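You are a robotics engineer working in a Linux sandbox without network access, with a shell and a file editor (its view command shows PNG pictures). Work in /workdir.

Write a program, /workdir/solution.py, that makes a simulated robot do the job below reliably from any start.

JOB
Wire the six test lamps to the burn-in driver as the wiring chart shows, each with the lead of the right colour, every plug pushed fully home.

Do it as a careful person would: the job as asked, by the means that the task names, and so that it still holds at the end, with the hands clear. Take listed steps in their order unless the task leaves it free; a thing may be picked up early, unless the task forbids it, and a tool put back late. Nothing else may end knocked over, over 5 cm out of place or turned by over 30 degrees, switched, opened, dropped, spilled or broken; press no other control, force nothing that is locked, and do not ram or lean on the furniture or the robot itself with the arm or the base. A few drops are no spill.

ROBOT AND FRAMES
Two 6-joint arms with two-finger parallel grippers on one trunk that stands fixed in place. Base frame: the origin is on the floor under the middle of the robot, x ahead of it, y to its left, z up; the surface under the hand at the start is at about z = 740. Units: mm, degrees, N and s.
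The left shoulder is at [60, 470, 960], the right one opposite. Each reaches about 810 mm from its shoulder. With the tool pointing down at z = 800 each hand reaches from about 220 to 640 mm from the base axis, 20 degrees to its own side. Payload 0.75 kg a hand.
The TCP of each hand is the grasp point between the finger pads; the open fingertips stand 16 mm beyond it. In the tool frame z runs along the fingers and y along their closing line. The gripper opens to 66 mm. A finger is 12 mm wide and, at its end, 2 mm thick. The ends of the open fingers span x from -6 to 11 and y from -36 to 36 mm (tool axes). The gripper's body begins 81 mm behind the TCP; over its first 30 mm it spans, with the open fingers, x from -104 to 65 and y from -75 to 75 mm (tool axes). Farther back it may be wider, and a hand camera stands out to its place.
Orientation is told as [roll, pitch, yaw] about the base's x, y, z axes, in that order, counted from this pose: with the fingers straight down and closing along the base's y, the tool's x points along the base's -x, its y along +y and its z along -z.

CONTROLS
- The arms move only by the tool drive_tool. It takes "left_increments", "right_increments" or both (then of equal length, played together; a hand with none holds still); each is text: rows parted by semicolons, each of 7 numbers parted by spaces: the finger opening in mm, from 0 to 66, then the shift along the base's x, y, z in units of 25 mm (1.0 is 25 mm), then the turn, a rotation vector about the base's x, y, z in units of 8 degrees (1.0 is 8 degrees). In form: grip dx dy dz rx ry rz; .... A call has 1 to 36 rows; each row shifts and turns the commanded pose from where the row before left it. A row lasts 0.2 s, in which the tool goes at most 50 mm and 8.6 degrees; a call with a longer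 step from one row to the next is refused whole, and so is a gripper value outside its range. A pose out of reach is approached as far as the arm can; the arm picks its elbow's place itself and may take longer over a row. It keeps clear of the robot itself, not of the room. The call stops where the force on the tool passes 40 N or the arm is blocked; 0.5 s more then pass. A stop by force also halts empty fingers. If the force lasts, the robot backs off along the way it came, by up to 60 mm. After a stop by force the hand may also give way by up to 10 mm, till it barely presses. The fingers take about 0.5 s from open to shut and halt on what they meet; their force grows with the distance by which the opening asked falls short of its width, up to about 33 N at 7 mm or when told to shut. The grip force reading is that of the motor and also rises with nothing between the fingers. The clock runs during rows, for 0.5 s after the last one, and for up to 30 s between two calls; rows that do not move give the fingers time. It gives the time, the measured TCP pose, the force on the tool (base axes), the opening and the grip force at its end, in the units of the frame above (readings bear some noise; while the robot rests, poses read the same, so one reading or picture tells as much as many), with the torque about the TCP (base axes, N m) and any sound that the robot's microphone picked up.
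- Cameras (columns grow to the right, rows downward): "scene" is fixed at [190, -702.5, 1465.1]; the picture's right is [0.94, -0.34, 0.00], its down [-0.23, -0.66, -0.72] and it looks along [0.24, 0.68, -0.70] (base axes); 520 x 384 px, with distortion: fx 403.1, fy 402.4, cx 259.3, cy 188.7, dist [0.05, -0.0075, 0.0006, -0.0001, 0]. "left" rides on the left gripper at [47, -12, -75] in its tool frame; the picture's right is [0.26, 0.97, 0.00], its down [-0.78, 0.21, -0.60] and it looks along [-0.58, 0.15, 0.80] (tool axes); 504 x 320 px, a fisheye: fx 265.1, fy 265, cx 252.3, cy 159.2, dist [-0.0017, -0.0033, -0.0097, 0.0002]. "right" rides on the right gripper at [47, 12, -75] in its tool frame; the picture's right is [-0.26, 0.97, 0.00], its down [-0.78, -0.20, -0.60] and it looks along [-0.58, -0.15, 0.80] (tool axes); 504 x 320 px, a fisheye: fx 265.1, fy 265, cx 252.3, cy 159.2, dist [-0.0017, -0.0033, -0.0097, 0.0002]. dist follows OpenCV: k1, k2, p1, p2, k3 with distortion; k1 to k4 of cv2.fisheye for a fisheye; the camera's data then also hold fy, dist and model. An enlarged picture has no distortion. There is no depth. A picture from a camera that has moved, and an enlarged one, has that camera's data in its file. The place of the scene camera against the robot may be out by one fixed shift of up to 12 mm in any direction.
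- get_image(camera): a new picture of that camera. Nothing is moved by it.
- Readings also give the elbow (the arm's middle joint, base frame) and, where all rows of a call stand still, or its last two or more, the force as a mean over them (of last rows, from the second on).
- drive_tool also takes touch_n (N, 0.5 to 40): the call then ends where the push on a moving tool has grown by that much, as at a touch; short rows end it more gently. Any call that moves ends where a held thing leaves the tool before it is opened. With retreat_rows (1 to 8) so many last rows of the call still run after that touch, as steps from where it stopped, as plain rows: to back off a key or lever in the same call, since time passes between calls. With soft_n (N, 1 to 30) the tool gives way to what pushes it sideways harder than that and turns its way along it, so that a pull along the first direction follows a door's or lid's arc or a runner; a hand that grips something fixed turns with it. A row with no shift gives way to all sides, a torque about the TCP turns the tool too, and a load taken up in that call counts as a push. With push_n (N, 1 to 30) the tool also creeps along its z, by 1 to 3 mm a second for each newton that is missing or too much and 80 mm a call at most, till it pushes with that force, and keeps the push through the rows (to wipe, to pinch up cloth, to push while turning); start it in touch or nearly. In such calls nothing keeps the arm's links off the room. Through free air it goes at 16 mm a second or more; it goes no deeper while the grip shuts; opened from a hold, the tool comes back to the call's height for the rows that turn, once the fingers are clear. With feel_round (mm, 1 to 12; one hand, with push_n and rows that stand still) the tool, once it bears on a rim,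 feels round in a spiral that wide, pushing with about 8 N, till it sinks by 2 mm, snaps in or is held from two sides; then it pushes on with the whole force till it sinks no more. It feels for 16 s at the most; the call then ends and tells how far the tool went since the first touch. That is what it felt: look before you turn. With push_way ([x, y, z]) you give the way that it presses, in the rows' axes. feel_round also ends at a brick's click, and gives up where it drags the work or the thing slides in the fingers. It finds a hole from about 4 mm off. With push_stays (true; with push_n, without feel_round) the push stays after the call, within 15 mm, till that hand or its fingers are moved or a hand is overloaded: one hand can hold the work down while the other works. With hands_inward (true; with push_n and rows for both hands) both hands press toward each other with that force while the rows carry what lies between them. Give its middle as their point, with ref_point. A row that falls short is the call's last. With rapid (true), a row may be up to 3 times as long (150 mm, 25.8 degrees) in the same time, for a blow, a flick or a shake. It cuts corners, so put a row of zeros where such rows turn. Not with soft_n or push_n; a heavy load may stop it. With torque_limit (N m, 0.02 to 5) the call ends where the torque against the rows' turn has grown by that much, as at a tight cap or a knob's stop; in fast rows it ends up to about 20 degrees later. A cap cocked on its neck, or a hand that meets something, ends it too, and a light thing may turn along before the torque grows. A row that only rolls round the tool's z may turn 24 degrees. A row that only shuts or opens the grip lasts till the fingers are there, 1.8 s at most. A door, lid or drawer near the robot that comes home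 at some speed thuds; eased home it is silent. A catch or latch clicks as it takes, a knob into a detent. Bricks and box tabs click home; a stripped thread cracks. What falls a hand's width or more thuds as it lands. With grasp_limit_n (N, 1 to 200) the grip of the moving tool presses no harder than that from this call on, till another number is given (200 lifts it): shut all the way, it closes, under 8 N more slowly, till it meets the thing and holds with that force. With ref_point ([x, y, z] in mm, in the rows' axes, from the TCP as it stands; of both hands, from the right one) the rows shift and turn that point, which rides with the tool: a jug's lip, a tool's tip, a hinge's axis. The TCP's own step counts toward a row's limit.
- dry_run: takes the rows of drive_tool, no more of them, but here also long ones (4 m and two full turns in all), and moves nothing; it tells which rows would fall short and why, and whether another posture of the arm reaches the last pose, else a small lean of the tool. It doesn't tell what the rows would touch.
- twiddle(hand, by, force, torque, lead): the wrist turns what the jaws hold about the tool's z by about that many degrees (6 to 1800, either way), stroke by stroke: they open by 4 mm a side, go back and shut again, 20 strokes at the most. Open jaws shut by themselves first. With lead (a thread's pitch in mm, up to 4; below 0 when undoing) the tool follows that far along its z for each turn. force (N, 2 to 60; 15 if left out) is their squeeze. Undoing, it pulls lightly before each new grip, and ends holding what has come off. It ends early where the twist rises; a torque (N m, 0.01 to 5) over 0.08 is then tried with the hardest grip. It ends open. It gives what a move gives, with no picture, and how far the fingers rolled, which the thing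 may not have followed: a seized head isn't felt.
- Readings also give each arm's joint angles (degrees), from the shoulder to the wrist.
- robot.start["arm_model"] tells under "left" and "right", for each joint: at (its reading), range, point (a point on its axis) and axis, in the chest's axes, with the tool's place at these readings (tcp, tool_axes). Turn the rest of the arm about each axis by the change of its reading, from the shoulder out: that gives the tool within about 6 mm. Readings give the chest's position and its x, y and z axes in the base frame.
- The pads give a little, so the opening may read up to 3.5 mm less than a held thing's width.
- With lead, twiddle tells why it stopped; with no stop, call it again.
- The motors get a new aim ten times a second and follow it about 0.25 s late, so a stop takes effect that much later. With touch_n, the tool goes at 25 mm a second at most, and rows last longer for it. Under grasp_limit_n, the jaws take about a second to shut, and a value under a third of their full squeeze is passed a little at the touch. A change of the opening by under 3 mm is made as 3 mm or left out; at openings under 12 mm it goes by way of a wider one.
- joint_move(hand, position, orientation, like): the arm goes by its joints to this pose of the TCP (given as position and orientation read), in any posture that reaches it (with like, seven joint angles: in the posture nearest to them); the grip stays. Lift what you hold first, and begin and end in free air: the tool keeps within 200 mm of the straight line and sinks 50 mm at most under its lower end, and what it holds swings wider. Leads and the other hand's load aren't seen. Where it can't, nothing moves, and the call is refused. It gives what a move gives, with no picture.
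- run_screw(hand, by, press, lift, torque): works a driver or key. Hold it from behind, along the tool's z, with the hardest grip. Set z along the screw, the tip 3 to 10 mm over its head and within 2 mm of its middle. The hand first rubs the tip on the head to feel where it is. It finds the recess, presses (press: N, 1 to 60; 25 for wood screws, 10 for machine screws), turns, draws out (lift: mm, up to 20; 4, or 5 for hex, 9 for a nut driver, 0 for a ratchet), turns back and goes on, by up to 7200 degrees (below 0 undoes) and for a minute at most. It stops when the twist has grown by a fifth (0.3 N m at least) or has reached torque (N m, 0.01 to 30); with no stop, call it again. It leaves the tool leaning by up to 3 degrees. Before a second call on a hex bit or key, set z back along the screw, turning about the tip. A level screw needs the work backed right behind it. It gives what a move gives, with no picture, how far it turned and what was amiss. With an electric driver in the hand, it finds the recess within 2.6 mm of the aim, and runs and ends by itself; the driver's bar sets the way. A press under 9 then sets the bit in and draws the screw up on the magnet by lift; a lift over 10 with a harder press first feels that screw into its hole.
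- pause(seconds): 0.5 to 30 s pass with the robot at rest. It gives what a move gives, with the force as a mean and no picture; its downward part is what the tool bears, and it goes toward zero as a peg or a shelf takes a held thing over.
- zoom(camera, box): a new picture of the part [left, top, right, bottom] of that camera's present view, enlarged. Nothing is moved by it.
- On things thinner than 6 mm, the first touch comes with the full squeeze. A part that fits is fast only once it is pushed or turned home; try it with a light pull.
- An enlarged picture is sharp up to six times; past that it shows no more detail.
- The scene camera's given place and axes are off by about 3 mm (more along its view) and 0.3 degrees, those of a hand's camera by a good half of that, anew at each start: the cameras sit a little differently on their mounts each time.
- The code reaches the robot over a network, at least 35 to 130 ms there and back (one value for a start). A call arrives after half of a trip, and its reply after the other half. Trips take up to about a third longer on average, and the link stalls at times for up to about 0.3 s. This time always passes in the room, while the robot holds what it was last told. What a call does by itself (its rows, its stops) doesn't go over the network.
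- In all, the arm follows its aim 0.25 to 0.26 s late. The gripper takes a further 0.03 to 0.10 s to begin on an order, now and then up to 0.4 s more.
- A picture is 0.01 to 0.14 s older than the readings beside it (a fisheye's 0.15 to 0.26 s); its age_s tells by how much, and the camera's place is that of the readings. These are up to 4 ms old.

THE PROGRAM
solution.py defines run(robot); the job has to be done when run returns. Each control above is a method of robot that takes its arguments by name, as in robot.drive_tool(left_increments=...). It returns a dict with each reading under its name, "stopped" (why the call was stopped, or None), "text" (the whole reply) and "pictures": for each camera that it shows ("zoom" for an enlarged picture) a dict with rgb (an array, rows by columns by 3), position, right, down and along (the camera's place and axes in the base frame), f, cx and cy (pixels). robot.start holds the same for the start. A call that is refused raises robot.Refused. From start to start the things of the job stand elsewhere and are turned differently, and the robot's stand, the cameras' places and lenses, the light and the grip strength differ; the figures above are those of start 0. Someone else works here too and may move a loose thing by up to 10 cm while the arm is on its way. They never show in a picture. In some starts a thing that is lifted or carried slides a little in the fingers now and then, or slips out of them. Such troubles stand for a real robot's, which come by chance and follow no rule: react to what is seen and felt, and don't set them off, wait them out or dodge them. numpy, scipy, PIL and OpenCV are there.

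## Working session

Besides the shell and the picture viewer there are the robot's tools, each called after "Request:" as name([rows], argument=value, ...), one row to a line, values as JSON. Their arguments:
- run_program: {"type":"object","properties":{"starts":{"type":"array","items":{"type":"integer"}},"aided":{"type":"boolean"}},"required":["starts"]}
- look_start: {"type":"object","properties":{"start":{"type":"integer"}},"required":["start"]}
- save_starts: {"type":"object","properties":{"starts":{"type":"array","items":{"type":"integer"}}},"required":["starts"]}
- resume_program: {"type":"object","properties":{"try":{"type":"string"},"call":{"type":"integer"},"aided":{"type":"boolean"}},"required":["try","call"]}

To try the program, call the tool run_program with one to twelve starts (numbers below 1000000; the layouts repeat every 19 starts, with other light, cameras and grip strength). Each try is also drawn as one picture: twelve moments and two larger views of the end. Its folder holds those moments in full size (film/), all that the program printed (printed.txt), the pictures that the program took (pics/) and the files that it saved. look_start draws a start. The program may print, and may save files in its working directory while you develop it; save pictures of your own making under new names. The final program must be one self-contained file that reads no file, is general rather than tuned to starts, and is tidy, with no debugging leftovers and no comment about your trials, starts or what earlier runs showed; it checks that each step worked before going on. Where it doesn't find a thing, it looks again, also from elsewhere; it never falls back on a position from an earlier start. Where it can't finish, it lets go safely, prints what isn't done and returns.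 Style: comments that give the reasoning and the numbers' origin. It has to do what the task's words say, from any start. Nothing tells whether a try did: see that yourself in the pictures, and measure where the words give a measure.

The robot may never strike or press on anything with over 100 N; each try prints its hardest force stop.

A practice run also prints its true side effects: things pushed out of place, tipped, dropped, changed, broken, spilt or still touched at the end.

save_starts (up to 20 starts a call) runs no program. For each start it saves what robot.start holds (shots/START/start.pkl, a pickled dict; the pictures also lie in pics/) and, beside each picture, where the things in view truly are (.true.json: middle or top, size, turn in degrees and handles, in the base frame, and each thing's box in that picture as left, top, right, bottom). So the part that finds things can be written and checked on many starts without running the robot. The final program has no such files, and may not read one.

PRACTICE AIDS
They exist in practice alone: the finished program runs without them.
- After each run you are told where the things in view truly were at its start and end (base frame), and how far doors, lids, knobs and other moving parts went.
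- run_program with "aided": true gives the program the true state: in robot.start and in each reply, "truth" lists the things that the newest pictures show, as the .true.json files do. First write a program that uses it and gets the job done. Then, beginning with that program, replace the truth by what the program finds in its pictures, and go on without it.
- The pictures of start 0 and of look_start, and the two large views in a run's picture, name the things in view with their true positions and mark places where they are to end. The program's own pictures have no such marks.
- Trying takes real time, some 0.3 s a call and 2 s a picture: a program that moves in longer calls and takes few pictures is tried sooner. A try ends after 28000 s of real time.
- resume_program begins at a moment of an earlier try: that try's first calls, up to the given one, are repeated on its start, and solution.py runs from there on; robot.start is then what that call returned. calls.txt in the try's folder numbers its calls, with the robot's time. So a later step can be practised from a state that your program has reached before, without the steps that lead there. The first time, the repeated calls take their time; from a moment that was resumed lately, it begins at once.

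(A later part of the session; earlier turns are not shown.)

```bash
cd /workdir && cat src/p6_hand.py
```

```text
# ---------------------------------------------------------------- handling a plug

# Corners of the hand that could meet a lamp (tool axes, one side). Those of a finger count from
# its inner face; the others are the rail, the housing and the camera.
FINGER_CORNERS = np.array([(-3, 2, 16), (8, 2, 16), (-26, 33, -45), (28, 33, -45)])
BODY_CORNERS = np.array([(-20, 77, -72), (22, 77, -72), (-30, 77, -95), (30, 77, -95),
                         (-35, 25, -85), (-104, 25, -97), (65, 25, -70)])
LAMP_HEIGHT = 120.0
PITCHES = (10, 15, 20, 25, 30, 35)  # less: knuckles meet the panel; more: fingers meet the table
ROLLS = (0, 8, 16, 24)              # toward the arm's own shoulder, which shortens its reach
SKEWS = (0, 15, -15, 30, -30, 45, -45)  # of the hand against a plug; closing turns the plug
TWIST = np.linspace(0.0, 12.0, 5)   # the roll, row by row, that goes with a push


def planned_hold(pitch):
    """Where the plug's front face is to lie in the tool's axes, for a hand pitched like this.

    The fingertips end 1.5 mm over the table, and the knuckles 4 mm behind the front face.
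    """
    sine, cosine = np.sin(np.radians(pitch)), np.cos(np.radians(pitch))
    ahead = max(16.0, 26 * cosine - 45 * sine + 4)
    below = FINGERTIP * cosine + 7.5 * sine + 1.5 - HALF_WIDTH
    return np.array([ahead, 0.0, -below]) @ hand_axes(pitch)


def grasp_pose(middle, heading, pitch):
    axes = hand_axes(pitch, 0, heading)
    return middle + BODY / 2 * direction(heading) - axes @ planned_hold(pitch), axes


def grasp_opening(skew):
    """Leaves some 5 mm to each side of the body."""
    return 25.0 + abs(skew) / 3


def shifted(pose, shift):
    return pose[0] + shift, pose[1]


def backed(pose, distance):
    """The pose drawn back along the fingers."""
    return shifted(pose, -distance * pose[1][:, 2])


class Hand:
    """What one arm does with a plug."""

    def __init__(self, arm):
        self.arm = arm
        self.sockets = Sockets(arm)
        self.front, self.pitch = None, None  # of the plug at the fingers, as in planned_hold
        self.source = None                   # the pose in which a carried plug can be put back

    def cost(self, pose, opening=2 * HALF_WIDTH):
        """The arm's strain in a pose; inf if the hand would touch a lamp or the driver."""
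        side = np.vstack([FINGER_CORNERS + opening / 2 * Y, BODY_CORNERS])
        corners = pose[0] + np.vstack([side, side * [1, -1, 1]]) @ pose[1].T
        low = corners[:, 2] < self.sockets.table + LAMP_HEIGHT + 3
        return np.inf if np.any(low & (self.sockets.gap(corners) < 2)) else self.arm.strain(*pose)

    def grasp_cost(self, plug, pitch, skew):
        pose = grasp_pose(plug.middle, plug.heading + skew, pitch)
        return self.cost(pose, grasp_opening(skew)) + (skew / 33) ** 2

    def socket_pose(self, name, gap, roll, pitch=None):
        """The pose that holds a plug's front face that far before a hole, in line with it.

        It is for the plug at the fingers, or with a pitch for one that is held as planned.
        """
        front, pitch = (self.front, self.pitch) if pitch is None else (planned_hold(pitch), pitch)
        axes = hand_axes(pitch, -roll * self.arm.side, self.sockets.heading)
        return self.sockets.point(gap, self.sockets.along[name], SOCKET_HEIGHT) - axes @ front, axes

    def best_roll(self, name, pitch):
        """(cost, roll) for plugging in there; only a hole seen from close by will do."""
        if self.sockets.trust.get(name, 0.0) < 1.5:
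            return np.inf, 0
        return min((self.cost(self.socket_pose(name, 0, roll, pitch))
                    + roll / 100 + ((pitch - 22) / 25) ** 2, roll) for roll in ROLLS)

    def best_lean(self, name):
        """(cost, roll, pitch) for working at a socket."""
        return min((*self.best_roll(name, pitch), pitch) for pitch in PITCHES)

    def travel(self, pose, height=95.0, **options):
        """Go to a pose by way of that height over the table, above the plugs already in."""
        start, level = self.arm.pose, self.sockets.table + height
        up, over = ([(np.r_[p[:2], level], a)] if p[2] < level - 2 else [] for p, a in (start, pose))
        # A leaning hand that turns far may straighten its wrist; then it stands upright halfway.
        halfway = turn(turn_between(start[1], pose[1]) / 2) @ start[1]
        upright = [(np.maximum((start[0] + pose[0]) / 2, [-np.inf, -np.inf, level]),
                    turn(np.degrees(np.cross(halfway[:, 2], -Z))) @ halfway)]
        with contextlib.suppress(Setback):
            wrist = self.arm.path(up + over + [pose])[:, 4]
            if wrist.min() >= min(wrist[0], wrist[-1], 20) - 8:
                upright = []
        self.arm.move(*up, *upright, *over, pose, **options)

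    def viewpoint(self, spot):
        """(cost, pose) to see a spot between the open fingertips, from 200 mm."""
        sight = np.array([-36.0, 12.0 * self.arm.side, 105.0])
        options = []
        for pitch, roll in itertools.product((-10, 0, 10, 20), (0, 15, 30)):
            axes = hand_axes(pitch, -roll * self.arm.side)
            pose = spot - axes @ sight, axes
            options.append((self.cost(pose, 66.0) + (pitch + 10 + roll) / 50, pose))
        return min(options, key=lambda option: option[0])

    def face(self, spot):
        cost, pose = self.viewpoint(spot)
        if cost == np.inf:
            raise Setback(f"the {self.arm.hand} camera cannot look at {np.round(spot)}")
        self.arm.grip = 66.0
        self.travel(pose, still=1)

    def overview(self, places):
        """Pictures of the mat's whole depth; the hand leans back, so its camera looks down."""
        self.arm.grip, pictures = 66.0, []
        for along in places:
            poses = [self.sockets.stand(215, along, 185, -22, roll, 0) for roll in (0, 10, 20, 30)]
            if pose := next((pose for pose in poses if self.arm.strain(*pose) < 1.2), None):
                self.travel(pose, still=1)
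                pictures.append(self.arm.look())
        return pictures

    def holding(self):
        """The body is 14 mm wide, 16 over its corners, and the pads give by up to 3.5 mm."""
        return self.arm.grip == 0 and 10.5 <= self.arm.opening <= 15.0

    def close_on(self, pose, pitch):
        """Shut the fingers where they are, which is only nearly the planned pose."""
        self.pitch = pitch
        self.front = planned_hold(pitch) + (pose[0] - self.arm.pose[0]) @ pose[1] * [1, 0, 1]
        self.arm.set_grip(0.0)
        if not self.holding():
            raise Setback(f"the fingers closed to {self.arm.opening} mm, which is no plug")

    def find_again(self, view, plug):
        """The same plug in a new view; someone may have moved it since."""
        near = [new for new in view.plugs(plug.colour) if abs(wrap(new.heading - plug.heading)) < 25
                and np.linalg.norm((new.middle - plug.middle)[:2]) < 30]
        if not near:
            raise Setback(f"the {plug.colour} plug is no longer where it was seen")
        return min(near, key=lambda new: np.linalg.norm(new.middle - plug.middle))

    def crowding(self, place, filled):
        """Above 1, fingers at this place would meet the panel, or a plug in a socket above it.

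        At the sockets' height the open fingers are 35 mm wide to each side.
        """
        gap, along = self.sockets.gap(place), place @ self.sockets.axes[:, 1]
        apart = [np.hypot(max(gap - 45, 0), along - self.sockets.along.get(name, np.inf))
                 for name in filled]
        return (38 / max(min(apart + [gap + 12]), 10)) ** 3

    def plan_draw(self, view, plug, filled, toward):
        """Where to pinch a plug's cable and how to pull, so that the plug comes into the open.

        Gives the pose, the fingers' opening and the pull, or None if no stretch is free.
        """
        path = view.cable(plug)
        room = view.room(plug, path)

        def room_at(place):
            return view.sample(room, place, 0, 1, 1).item()

        plans = []
        for place, heading in path[6::2]:
            tips = np.r_[place[:2], self.sockets.table]
            leans = [(hand_axes(pitch, 0, wrap(2 * (heading + skew)) / 2), (pitch + abs(skew)) / 60)
                     for pitch in (0, 12, 24) for skew in (0, 20, -20)]
            poses = [((tips - axes @ (5, 0, FINGERTIP), axes), odd) for axes, odd in leans]
            pinching, pose = min(((self.cost(pose) + odd, pose) for pose, odd in poses),
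                                 key=lambda option: option[0])
            length = np.linalg.norm(plug.middle - place)
            pinching += max(8 - room_at(place) / 2, 0) + self.crowding(place, filled) + length / 150
            for swing, distance in itertools.product(range(-80, 81, 20), range(45, 140, 15)):
                pull = -distance * direction(swing)
                behind = plug.middle - place - pull
                end = place + pull + behind * min(length / np.linalg.norm(behind), 1)  # it trails
                # The fingers must stay over the mat, and must not catch another cable.
                if (self.sockets.gap(place + pull) < MAT
                        and view.sample(room, place + pull / 2, swing, distance, 1).min() > 5):
                    lying = (max(4 - room_at(end) / 9, 0) + self.crowding(end, filled)
                             + max(self.sockets.gap(end) - 190, 0) / 30 + abs(end[1] - toward) / 300)
                    plans.append((pinching + lying + distance / 300, pose, room_at(place), pull))
        for cost, pose, space, pull in sorted(plans, key=lambda plan: plan[0]):
            if cost < 5 + self.crowding(plug.middle, filled) and self.cost(shifted(pose, pull)) < 4:
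                TRACE("draw", view, plug, path, cost, pose, pull)
                return pose, np.clip(2 * space - 24, 16, 36), pull
        return None

    def draw_clear(self, plug, filled, toward):
        """Draw a hemmed-in plug by its cable out from under the others; tell whether it could."""
        arm, behind = self.arm, plug.middle - 40 * direction(plug.heading)
        self.face(behind - 25 * X)
        view = TableView([arm.look(), *self.overview(behind[1] + np.array([-45, 45]))], self.sockets)
        with contextlib.suppress(Setback):  # it may be hidden from here; its cable will do
            plug = self.find_again(view, plug)
        if not (plan := self.plan_draw(view, plug, filled, toward)):
            return False
        pose, opening, pull = plan
        arm.grip = opening
        self.travel(shifted(pose, 12 * Z), free=False)
        for depth in 1.0, 3.5:  # the fingertips have to touch the mat, or the cable slips out
            arm.move(shifted(pose, -depth * Z), step=6, free=False)
            with contextlib.suppress(Setback):
                arm.set_grip(2.0)  # on 4 mm that is some 9 N: a cable that is caught slips through
                TRACE("note", "pinch", round(arm.pose[0][2] - pose[0][2], 1), arm.opening)
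                if arm.opening > 2.8:
                    break
            self.open(opening)
        else:
            raise Setback(f"the fingers did not catch the {plug.colour} cable")
        arm.move(shifted(pose, 7 * Z), shifted(pose, 7 * Z + pull), step=12, free=False)
        self.let_go()
        return True

    def take(self, plug, pitch, skew):
        """Pick a plug up by its sides, after another look from close by."""
        arm = self.arm
        arm.grip = 50.0
        self.travel(backed(grasp_pose(plug.middle, plug.heading + skew, pitch), 75), 80, still=1)
        _, middle, heading, _ = self.find_again(TableView([arm.look()], self.sockets), plug)
        pose = grasp_pose(middle, heading + skew, pitch)
        # Other cables may hang over the plug. Shut fingers cannot straddle one; they come down
        # over the pin, sweep backward 7 mm above the body, and open only then.
        over = shifted(pose, (2 * HALF_WIDTH + 5.5) * Z)
        entries = (shifted(over, ahead * direction(heading)) for ahead in (18, 9))
        entry = next((p for p in entries if self.cost(p) < self.cost(over) + 1), over)
        arm.grip = 3.0
        arm.move(*(shifted(entry, up * Z) for up in (45, 10, 3, 0)), over, step=20, free=False)
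        TRACE("over", arm.pose[0] - over[0])
        if arm.pose[0][2] < over[0][2] - 3:  # resting on the plug, they would fling it aside
            arm.move(shifted(over, 2 * Z), free=False)
        arm.set_grip(grasp_opening(skew), 1)
        arm.move(pose, step=8, free=False)
        TRACE("down", arm.pose[0] - pose[0])
        if arm.pose[0][2] - pose[0][2] > 4.5:
            raise Setback(f"the fingers do not get down beside the {plug.colour} plug")
        self.close_on(pose, pitch)
        self.source = pose

    def pull_out(self, name):
        """Take a plug that hangs in its socket but would not go home, to set it in afresh."""
        _, roll, pitch = self.best_lean(name)
        pose = self.socket_pose(name, 4, roll, pitch)
        self.arm.grip = 30.0
        self.travel(backed(pose, 45))
        self.arm.move(shifted(pose, -Z), step=12, free=False)  # such a plug droops a little
        self.close_on(pose, pitch)
        for force in -14, -20, -26:
            if self.plug_gap() < PIN:
                self.stroke(name, force, roll)
        self.arm.move(self.socket_pose(name, 35, roll), step=5, free=False)
        below = self.sockets.point(80, self.sockets.along[name], HALF_WIDTH)
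        self.source = grasp_pose(below, self.sockets.heading, pitch)

    def measure_hold(self):
        """See how the plug lies in the fingers: it may have slid or tilted on the way."""
        if not self.holding():
            raise Setback("the plug has slipped out of the fingers")
        tcp, tool = self.arm.pose
        front, axes = tcp + tool @ self.front, tool @ hand_axes(self.pitch).T
        picture = self.arm.zoom(front - 16 * axes[:, 0], 24)
        score, seen, tilt = fit_outline(picture, front, axes, (0, 6, -6, 11, -11, 16, -16))
        TRACE("hold", self, picture, front, axes, score, seen, tilt)
        if score < 0.4:
            raise Setback("the plug does not lie in the fingers as it should")
        self.front, self.pitch = (seen - tcp) @ tool, self.pitch - tilt

    def plug_gap(self):
        """How far the front face of the plug at the fingers is from the panel."""
        tcp, tool = self.arm.pose
        return self.sockets.gap(tcp + tool @ self.front)

    def press(self, name, force, rolls, aside=0.0):
        """Push the plug along the hole with a force, while the hand goes through these rolls.

        The joints are springs: each is told to lead by what gives its share of that force.
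        Merely aiming deeper would tilt the plug, since the wrist is the softest. Twisting frees
        both the pin and the joints from their friction.
        """
        arm, inward = self.arm, self.sockets.axes[:, 0]
        gap, joints, poses = self.plug_gap(), arm.joints, []
        for index, roll in enumerate(rolls):
            pose = shifted(self.socket_pose(name, gap - np.sign(index * force), roll), aside)
            ahead = arm.inverse(*pose, joints)
            if ahead is None:
                raise Setback(f"socket {name} is out of reach")
            if index:
                arm.head(ahead - joints)
                _, _, hinges, pivots = arm.chain(ahead)
                levers = (self.sockets.hole(name) - pivots) / 1000
                poses.append(arm.aim(ahead, np.sum(hinges * np.cross(levers, force * inward), 1)))
            joints = ahead
        with contextlib.suppress(Setback):  # with the joints' friction, it may read over 40 N
            arm.send(poses, still=1)
        TRACE("press", self, name, force, rolls[-1])

    def stroke(self, name, force, roll, aside=0.0):
        """Press with a twist, then ease off and twist back."""
        self.press(name, force, roll + TWIST, aside)
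        self.press(name, 0, roll + TWIST[::-1], aside)

    def plug_in(self, name):
        """Carry the held plug to a socket, set its pin into the hole and push it home."""
        arm, (_, left, _) = self.arm, self.sockets.axes.T
        _, roll = self.best_roll(name, self.pitch)
        arm.snapped = False
        # The hole takes a pin that is 2 mm off. After a miss the next tries go round it.
        for aside in (0 * Z, 0 * Z, 2.5 * Z, -2.5 * Z, 2.5 * left, -2.5 * left):
            self.travel(shifted(self.socket_pose(name, 60, roll), 30 * Z), height=85, still=1)
            self.measure_hold()
            if self.cost(self.socket_pose(name, 7, roll)) > 4:
                raise Setback("the plug has slid too far in the fingers")
            # Come down close to the panel, inside the cables that hang in front of it.
            near, nearer, touch = (shifted(self.socket_pose(name, gap, roll), aside)
                                   for gap in (20, PIN + 3, PIN - 3))
            arm.move(shifted(near, 25 * Z), near, step=20, free=False)
            arm.move(nearer, step=5)
            TRACE("before", self, name)
            arm.move(touch, step=3, free=False)
            self.press(name, 7, [roll, roll], aside)
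            for force in 17, 21, 24:  # under more, the fingers would only slip along the plug
                if not arm.snapped and 4 < self.plug_gap() < PIN - 0.5:
                    self.stroke(name, force, roll, aside)
            if arm.snapped or self.plug_gap() < PIN - 2:
                self.open()
                return self.push_home(name, roll, self.pitch)
            arm.move(near, step=6, free=False)
        raise Setback(f"the pin did not find socket {name}")

    def push_home(self, name, roll, pitch):
        """Push a plug from behind, the fingertips astride its sleeve, harder till it snaps."""
        arm = self.arm
        self.pitch = pitch
        self.front = FINGER_CORNERS[0] * [1, 0, 1] + (BODY * X + 2 * Z) @ hand_axes(pitch)
        for gap in PIN, PIN + 8, PIN + 16:  # other cables may hold the soft arm back
            arm.move(self.socket_pose(name, gap, roll), step=12, free=False)
            TRACE("before", self, name)
            arm.set_grip(8.0, 1)  # the sleeve is 8.7 mm thick where it meets the body
            if arm.opening < 10.5:
                break
            TRACE("note", "fork", arm.opening)
            self.open()
        else:
            raise Setback(f"the fingers do not get behind the plug in socket {name}")
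        arm.move(self.socket_pose(name, 1, roll), step=4, free=False)
        for force in (20, 26, 32, 38, 38):
            last = arm.snapped  # it snaps 2 mm before its stop, so one more stroke follows
            self.stroke(name, force, roll)
            if last or self.plug_gap() < -6:
                break
        gap = self.plug_gap()  # a plug waits 3 mm out till it snaps; with none, nothing resists
        self.let_go()
        if not -6 < gap < (4.5 if arm.snapped else 1.5):
            raise Setback(f"the plug did not go home in socket {name}")

    def push_again(self, name):
        _, roll, pitch = self.best_lean(name)
        self.arm.grip, self.arm.snapped = 22.0, False
        self.travel(shifted(self.socket_pose(name, BODY, roll, pitch), 35 * Z))
        self.push_home(name, roll, pitch)

    def inspect(self, name):
        """How far the plug in a socket seems to stand out from the panel; nan if none is seen."""
        inward = self.sockets.axes[:, 0]
        hole = self.sockets.hole(name)
        self.face(hole - 16 * inward)
        picture = self.arm.zoom(hole - 18 * inward, 28)
        score, front, _ = fit_outline(picture, hole, self.sockets.axes, (0,))
        TRACE("inspect", self, name, picture, score, front, 0)
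        return self.sockets.gap(front) if score > 0.4 else np.nan

    def lay_down(self, pose):
        self.travel(shifted(pose, 2 * Z), free=False)
        self.let_go()

    def open(self, opening=22.0):
        """Take the push off first, or the hand would spring forward as the fingers open."""
        self.source = None
        with contextlib.suppress(Setback):  # what is about to slip out may end this call
            self.arm.send([self.arm.aim(self.arm.joints)])
        self.arm.set_grip(opening, 2)

    def let_go(self):
        self.open()
        self.arm.move(backed(self.arm.pose, 45), step=20, free=False)

    def recover(self):
        """After a setback: put a carried plug back, and get the open hand into free air."""
        for _ in range(4):
            source, self.source = self.source, None
            try:
                if source and self.arm.opening > 2:
                    self.lay_down(source)
                elif self.arm.pose[0][2] < self.sockets.table + 80:
                    self.let_go()
                return
            except Setback as trouble:
                print(trouble)
```

```bash
cd /workdir && cat src/p7_job.py; cat tools/harness.py tools/tr.sh tools/build.py
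```

```text
# ---------------------------------------------------------------- the job

TRIES = 16  # for each socket


class Job:
    """Decides which plug goes next and with which hand, and keeps track of what is done."""

    def __init__(self, robot):
        left, right = Arm(robot, "left"), Arm(robot, "right")
        left.other, right.other = right, left
        self.hands = [Hand(left), Hand(right)]
        self.busy = None       # the hand that is over the work
        self.colours = {}      # socket: the colour that the chart wants there
        self.holes = {}        # socket: its place
        self.loose = {}        # socket: its plug as last seen
        self.lying_on = {}     # colour: the colours of the leads that lie across this one
        self.entered = set()   # sockets that a pin has been put to
        self.home = {}         # socket: how far its plug seemed to stand out when just pushed home
        self.doubtful = set()  # sockets in which a plug may hang without being home
        self.tries = dict.fromkeys(GLYPHS, 0)
        self.history = {name: [] for name in GLYPHS}  # "draw", "held" or (hand, pitch, skew)

    def use(self, hand):
        """One hand works at a time; the other waits at its rest."""
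        if self.busy not in (None, hand):
            self.busy.travel(self.busy.arm.rest)
        self.busy = hand
        return hand

    def attempt(self, step, *arguments, times=1):
        """Run a step till it works, at most so many times; tell whether it did."""
        for _ in range(times):
            try:
                step(*arguments)
                return True
            except Setback as trouble:
                print(trouble)
                if self.busy:
                    self.busy.recover()
        return False

    def survey(self, hand):
        self.use(hand).arm.grip = 66.0
        hand.sockets.survey()

    def learn_wiring(self):
        chart = read_chart(self.use(hand).sockets for hand in self.hands[::-1])
        print("chart:", chart)
        for colour, names in chart.items():
            for name in names:
                sockets = self.hand_for(name).sockets
                if name in sockets.along:
                    self.colours[name], self.holes[name] = colour, sockets.hole(name)
                    guess = sockets.point(100, sockets.along[name], HALF_WIDTH)
                    self.loose[name] = Plug(colour, guess, 0.0, 0.0)

    @functools.cache
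    def hand_for(self, name):
        return min(self.hands, key=lambda hand: hand.best_lean(name))

    def open_sockets(self, colour=None):
        return [name for name, wanted in self.colours.items()
                if name not in self.home and colour in (None, wanted)]

    def spots(self, gap):
        """Places to look at that cover a strip of the mat, from right to left."""
        return [self.hands[int(along <= 0)].sockets.point(gap, along, HALF_WIDTH)
                for along in range(-360, 361, 120)]

    def view(self, spot, liked):
        hand = self.use(min(self.hands, key=lambda h: h.viewpoint(spot)[0] - 1.5 * (h is liked)))
        hand.face(spot)
        return TableView([hand.arm.look()], hand.sockets)

    def new_plugs(self, view, colour, known=()):
        """The plugs of a colour in a view that are neither known nor in a socket."""
        seated = [view.sockets.hole(name) - gap * X for name in self.entered for gap in (10, 25, 40)
                  if self.colours[name] == colour and name in view.sockets.along]

        def new(plug):
            eye = view.eye(plug.middle)
            sight = unit(plug.middle - eye)
            return (all(np.linalg.norm(np.cross(sight, place - eye)) > 10 for place in seated)
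                    and all(np.linalg.norm(plug.middle - other.middle) > 25 for other in known))

        return list(filter(new, view.plugs(colour)))

    def allot(self, colour, plugs):
        """{socket: plug}. Of two ends the left one goes left, so the cable makes no loop."""
        names = sorted(self.open_sockets(colour), key=lambda name: self.holes[name][1])
        apart = [[np.linalg.norm(self.loose[name].middle - plug.middle) for plug in plugs]
                 for name in names]
        pairs = {names[i]: plugs[k] for i, k in zip(*linear_sum_assignment(apart))}
        if len(pairs) == 2:
            left = sum(direction(plug.heading + 90) for plug in pairs.values())
            pairs = dict(zip(names, sorted(pairs.values(), key=lambda plug: plug.middle @ left)))
        self.loose.update(pairs)
        return pairs

    def expect(self, name, place):
        self.loose[name] = self.loose[name]._replace(middle=place)

    def scan(self):
        """Learn where the loose plugs are, and which lead lies on which."""
        views = []
        for hand in sorted(self.hands, key=lambda hand: hand is not self.busy):
            pictures = self.use(hand).overview(hand.arm.side * np.arange(20, 400, 90))
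            views.append(TableView(pictures, hand.sockets))
        for colour in filter(self.open_sockets, COLOURS):
            # Each arm has its own errors, so a lead is taken from the one that sees it better.
            plugs, view = max(((self.new_plugs(view, colour)[:2], view) for view in views),
                              key=lambda seen: sum(1000 + seen[1].sockets.arm.side * plug.middle[1]
                                                   for plug in seen[0]))
            self.lying_on[colour] = set().union(*map(view.lying_on, plugs))
            TRACE("scan", colour, plugs, self.lying_on[colour])
            if len(plugs) == 1:  # one that hides is taken to be beside its twin
                plugs.append(plugs[0]._replace(middle=plugs[0].middle + Y))
            self.allot(colour, plugs)

    def find(self, name):
        """The plug for a socket: where it was, from either side of that, else anywhere."""
        colour, last, plugs = self.colours[name], self.loose[name].middle, []
        spots = [last + aside * Y for aside in (0, 60, -60)]
        spots += sorted((spot for gap in (50, 150, 250) for spot in self.spots(gap)),
                        key=lambda spot: np.linalg.norm(spot - last))
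        for count, spot in enumerate(spots):
            if min(hand.viewpoint(spot)[0] for hand in self.hands) < 5:
                plugs += self.new_plugs(self.view(spot, self.hand_for(name)), colour, plugs)
            if len(plugs) >= len(self.open_sockets(colour)) or (plugs and count > 5):
                break
        found = self.allot(colour, plugs)
        if name not in found:
            self.tries[name] += 3
            self.doubtful |= self.entered & {name}
            raise Setback(f"no loose {colour} plug was found for socket {name}")
        return found[name]

    def partner(self, name):
        """The socket for the other end of the same lead."""
        return next((other for other, colour in self.colours.items()
                     if other != name and colour == self.colours[name]), name)

    def harm(self, first, later):
        """How much harder the plug for one socket is to take once another socket is filled."""
        hole, moved, plug = self.holes[first], self.loose[first], self.loose[later]
        before, after = moved.middle - plug.middle, hole - plug.middle
        way, on_top = np.linalg.norm(hole - moved.middle), self.lying_on.get(moved.colour, ())
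        # A cable leaves its socket straight toward the robot, stiff at first and ever softer.
        harm = np.exp((40 - after[0]) / 45 - (after[1] / (24 + 0.15 * abs(after[0]))) ** 4)
        if later == self.partner(first):
            # An end that goes far swings the other one round; across it, it makes a loop.
            left = direction(plug.heading + 90)
            harm += way / 1000 + 0.5 * ((before @ left) * (after @ left) < 0)
        elif before[1] * after[1] < 0:  # a slack cable drags over others; don't bury a taut one
            harm += 0.4 * (0.57 - abs(hole[1] - self.holes[self.partner(first)][1]) / CABLE)
        # A lead drags along what lies on it, and hooked round that, it hauls in its other end.
        if on_top and plug.colour in (moved.colour, *on_top):
            harm += (way / 280) ** 2
        return harm + 0.25 * max(self.tries[first] - self.tries[later] - 5, 0)

    def next_socket(self):
        """The first of the order that does the least harm in all and leaves few leads half done."""
        names = frozenset(name for name in self.open_sockets() if self.tries[name] < TRIES)
        harm = {pair: self.harm(*pair) for pair in itertools.permutations(names, 2)}
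        partners = {name: self.partner(name) for name in names}

        @functools.cache
        def best(left):
            begun = sum(partners[name] not in left for name in left)
            return min(((sum(harm[name, later] for later in left - {name}) + 0.1 * begun
                         + best(left - {name})[0], name) for name in left), default=(0.0, None))

        return best(names)[1]

    def choose_grasp(self, name, plug, onward):
        """(cost, hand, pitch, skew) of the easiest grasp, other than those that failed."""
        options = []
        for hand, pitch in itertools.product(self.hands, PITCHES):
            then = hand.best_roll(name, pitch)[0] if onward else 0.0
            options += [(then + hand.grasp_cost(plug, pitch, skew)
                         + 0.5 * self.history[name].count((hand, pitch, skew)), hand, pitch, skew)
                        for skew in SKEWS if then < np.inf]
        return min(options, key=lambda option: option[0], default=(np.inf, None, 0, 0))

    def turn_round(self, name, plug):
        """Lay a plug that cannot go in as it lies nearer to its socket, with the pin forward."""
        cost, hand, pitch, skew = self.choose_grasp(name, plug, onward=False)
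        self.history[name].append((hand, pitch, skew))
        if cost > 8:
            raise Setback(f"the {plug.colour} plug lies out of reach")
        way = self.holes[name] - plug.middle
        wanted = plug.middle + (way[0] - 110) * X + np.clip(way[1], -80, 80) * Y
        spot = self.view(wanted, hand).free_spot(wanted)
        spot[2] = hand.sockets.table + HALF_WIDTH
        TRACE("turn", hand, pitch, spot)
        self.use(hand).take(plug, pitch, skew)
        hand.lay_down(grasp_pose(spot, 0.0, pitch))
        self.expect(name, spot)
        self.history[name].append("held")

    def fetch(self, name):
        """Pick up the plug for a socket and give the hand, or just make the plug easier to take."""
        plug, history = self.find(name), self.history[name]
        cost, hand, pitch, skew = self.choose_grasp(name, plug, onward=True)
        crowding = self.busy.crowding(plug.middle, self.home)
        TRACE("fill", self, name, plug, cost, pitch, skew, hand, crowding)
        missed = history[-1:] not in ([], ["draw"], ["held"])
        hemmed_in = missed or plug.clutter > 25 or crowding > 1 or cost > 3
        if hemmed_in and history[-2:] != ["draw", "draw"]:
            history.append("draw")
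            if self.busy.draw_clear(plug, self.home, self.holes[name][1]):
                self.expect(name, plug.middle - 50 * direction(plug.heading))
                return None
        if cost > 5:
            self.turn_round(name, plug)
            return None
        history.append((hand, pitch, skew))
        self.use(hand).take(plug, pitch, skew)
        history.append("held")
        return hand

    def note_home(self, name):
        self.home[name] = np.nan
        self.home[name] = self.use(self.hand_for(name)).inspect(name)

    def fill(self, name):
        if name in self.doubtful:
            self.doubtful.remove(name)
            hand = self.use(self.hand_for(name))
            if self.attempt(hand.push_again, name):
                return self.note_home(name)
            hand.pull_out(name)
        elif (hand := self.fetch(name)) is None:
            return None
        self.entered.add(name)
        if self.attempt(hand.plug_in, name):
            self.note_home(name)
            colour = self.colours[name]
            dragged = any(map(self.open_sockets, self.lying_on.get(colour, ())))
            if dragged and not self.open_sockets(colour):
                self.scan()
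        elif np.isfinite(self.use(self.hand_for(name)).inspect(name)):
            self.doubtful.add(name)
        return None

    def check(self, name):
        """Push a plug again unless it looks as it did; two looks agree to about 1 mm."""
        hand = self.use(self.hand_for(name))
        if not hand.inspect(name) < min(self.home[name] + 1.5, 4.0):
            if self.attempt(hand.push_again, name):
                self.note_home(name)
            else:
                del self.home[name]
                self.doubtful.add(name)

    def prepare(self):
        for hand in self.hands:
            self.attempt(hand.travel, hand.arm.rest, times=2)
        if all(self.attempt(self.survey, hand, times=3) for hand in self.hands):
            if self.attempt(self.learn_wiring, times=2):
                self.attempt(self.scan, times=2)

    def wire(self):
        for _ in range(3):
            while name := self.next_socket():
                TRACE("state", self)
                self.attempt(self.fill, name)
                self.tries[name] += 1
            # A cable may have pulled at a plug since it went in, so all are looked over.
            done = sorted(self.home, key=lambda name: -self.busy.arm.side * self.holes[name][1])
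            for name in done:
                self.attempt(self.check, name)
            if len(self.home) == len(done):
                break


def run(robot):
    job = Job(robot)
    try:
        job.prepare()
        job.wire()
    except robot.Refused as refusal:
        print("the robot refused a call:", refusal)
        if job.busy:
            job.busy.recover()
    job.attempt(job.use, None, times=3)
    missing = [name for name in GLYPHS if name not in job.home]
    print(f"Not done: no plug is home in {', '.join(missing)}." if missing
          else "All twelve plugs are home.")
    TRACE("end", job)
import sys; sys.path.insert(0,'/workdir/tools')
import core
from core import *
from rec import *
def draw(z,front,axes,txt=''):
    im=np.uint8(z.rgb[...,::-1]).copy()
    for sh in BODY_SHAPE,SLEEVE_SHAPE:
        cv2.polylines(im,[cv2.convexHull(np.int32(16*z.project(front+sh@axes.T)))],True,(255,0,255),1,cv2.LINE_AA,4)
    cv2.putText(im,txt,(5,25),0,.8,(0,255,255),2)
    return im
def mosaic(V):
    q=np.array([unit(p.position-V.grid)[...,2]*p.clear(V.grid) for p in V.pictures]);I=np.array([p.sample(p.rgb,V.grid) for p in V.pictures])
    return np.uint8(np.take_along_axis(I,q.argmax(0)[None,...,None],0)[0]*V.seen[...,None])[...,::-1].copy()
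def go(robot,body=None):
    R=Rec(robot);K=[];F=open('trace.txt','w',buffering=1);t0=time.time()
    def now(): return next((x['time_s'] for _,_,x in R.log[::-1] if 'time_s' in x),0)
    def P(*a): print(*a,end=' ',file=F,flush=True)
    def both(*a):
        if a[0]!='chart:': print('#%d'%len(R.log),*[str(x)[:110] for x in a])
        P('<<',*a,'#%d>>'%len(R.log))
    core.print=both
    def v(x): return '('+','.join('%.1f'%c for c in x)+')'
    def hook(k,*a):
        if k=='survey':
            s=a[0];P(s.arm.hand,v([s.distance,s.heading,s.table]),' '.join('%s%.1f'%(n+':',t) for n,t in s.trust.items() if t>.9),'t',now(),'\n')
        elif k=='scan': P(a[0][:3],*['(%d,%d,%d)'%(*m[:2],h) for _,m,h,_ in a[1]],*['<'+c[:3] for c in a[2]])
        elif k=='state':
            j=a[0];P('\n#%d t%d'%(len(R.log)-1,now()))
            arms=[h.arm for h in j.hands];S=[h.sockets.sightings for h in j.hands]
            for h in j.hands:h.sockets.sightings={};h.arm.robot=None
            pickle.dump((arms,j),open('state_%d.pkl'%(len(R.log)-1),'wb'))
            for h,s in zip(j.hands,S):h.sockets.sightings=s;h.arm.robot=R
            if now()>LIMIT: raise R.Refused('dev time limit')
        elif k=='fill':
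            j,n,(_,m,hd,cl),cost,p,sk,h,cr=a;P(j.colours[n],n,h and h.arm.hand[0],'(%d,%d,%d)'%(m[0],m[1],hd),'c%.1f p%d s%d cl%d cr%.1f'%(cost,p,sk,cl,cr))
        elif k=='over': P('o%.1f'%a[0][2])
        elif k=='down': P('d'+v(a[0]))
        elif k=='hold':
            h,z,f,ax,s,seen,t=a;P('h%.2f'%s+v((seen-f)@ax)+'%d'%t);cv2.imwrite('hold_%03d.jpg'%len(R.log),draw(z,seen,ax@turn(-t*Y),'%d %.2f'%(len(R.log),s)));K.append((k,len(R.log)-1,h.arm.hand,z.position,z.axes,f,ax,h.front,h.pitch))
        elif k=='before':
            h,n=a;p,T=h.arm.pose;P('b'+v(((p+T@h.front-h.sockets.hole(n))@h.sockets.axes)[1:]))
        elif k=='press':
            h,n,f,r=a;P('F%d:%.1f'%(f,h.plug_gap())+'!'*('snap' in str(R.log[-1][2].get('heard')))+'S'*bool(R.log[-1][2]['stopped']))
        elif k=='turn': P('TURN',a[0].arm.hand,a[1],v(a[2]))
        elif k=='draw':
            V,pl,path,cost,pose,pull=a;P('DRAW n%d c%.1f'%(len(path),cost),v(pose[0][:2]),v(pull[:2]))
            im=cv2.resize(mosaic(V),None,fx=2,fy=2);px=lambda p:np.int32(2*(p-V.grid[0,0])@V.sockets.axes[:,:2])
            for p,_ in path: cv2.circle(im,px(p),1,(255,0,255),-1)
            cv2.circle(im,px(pl.middle),4,(255,0,255),1);cv2.arrowedLine(im,px(pose[0]),px(pose[0]+pull),(255,255,0),1);r=np.clip(px(pl.middle)[1],200,1000)
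            cv2.imwrite('draw_%03d.jpg'%len(R.log),im[max(r-260,0):r+260])
        elif k=='note': P(*a)
        elif k=='inspect':
            h,n,z,s,f,t=a;P('I%s:%.2f'%(n,s)+v(((f-h.sockets.hole(n))@h.sockets.axes)[:2]));cv2.imwrite('insp_%03d.jpg'%len(R.log),draw(z,f,h.sockets.axes@turn(-t*Y),'%s %.2f'%(n,s)));K.append((k,len(R.log)-1,h.arm.hand,z.position,z.axes,h.sockets.hole(n),h.sockets.axes,n))
            for t in R.log[-1][2].get('truth') or []:
                if t['name'].endswith('plug') and np.linalg.norm(t['centre']-h.sockets.hole(n)+14*X)<19: P('[%s%d]'%(t['name'][:3],t['centre'][0]))
        elif k=='end':
            both('t',now(),'real',int(time.time()-t0),'heard',[str(x['heard'])[:30] for _,_,x in R.log if 'heard' in x and 'snap' not in str(x['heard'])],'snaps',sum('snap' in str(x.get('heard')) for _,_,x in R.log))
    HOOK.append(hook)
    try: (body or core.run)(R)
    finally: R.dump();pickle.dump(K,open('zooms.pkl','wb'))
LIMIT=1200
#!/bin/bash
for r in "$@"; do echo "== $r"; grep -v '^left\|^ right' runs/$r/trace.txt | sed -E 's/<< chart[^>]*>>//; s/<< the (left|right) arm stopped: stopped in row ([0-9]+) \([a-z ]*\): the (force|held)[^>#]*(#[0-9]+)>>/<\3\4r\2>/g; s/<< the ([^>]{0,28})[^>#]*(#[0-9]+)>>/<\1\2>/g; s/ b\([^)]*\)//g; s/ F0:[-0-9.]*//g; s/ I([A-F1-6]):([0-9.]*)\(([-0-9.]*),[-0-9.]*\)/ I\1:\3/g; s/ d\([-0-9.]*,[-0-9.]*,([-0-9.]*)\)/ d\1/g' | cut -c1-220; done
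import glob,sys,re
txt=''.join(open(f).read() for f in sorted(glob.glob('/workdir/src/p[0-9]*.py'))).replace('@ART@',open('/workdir/tmp/art.txt').read().rstrip(' ')).rstrip()+'\n'
open('/workdir/tools/core.py','w').write(txt+'\nHOOK=[]\ndef TRACE(*a):\n    for h in HOOK: h(*a)\n')
if 'final' in sys.argv: open('/workdir/solution.py','w').write(re.sub(r'(?m)^ *TRACE\(.*\n','',txt))
```

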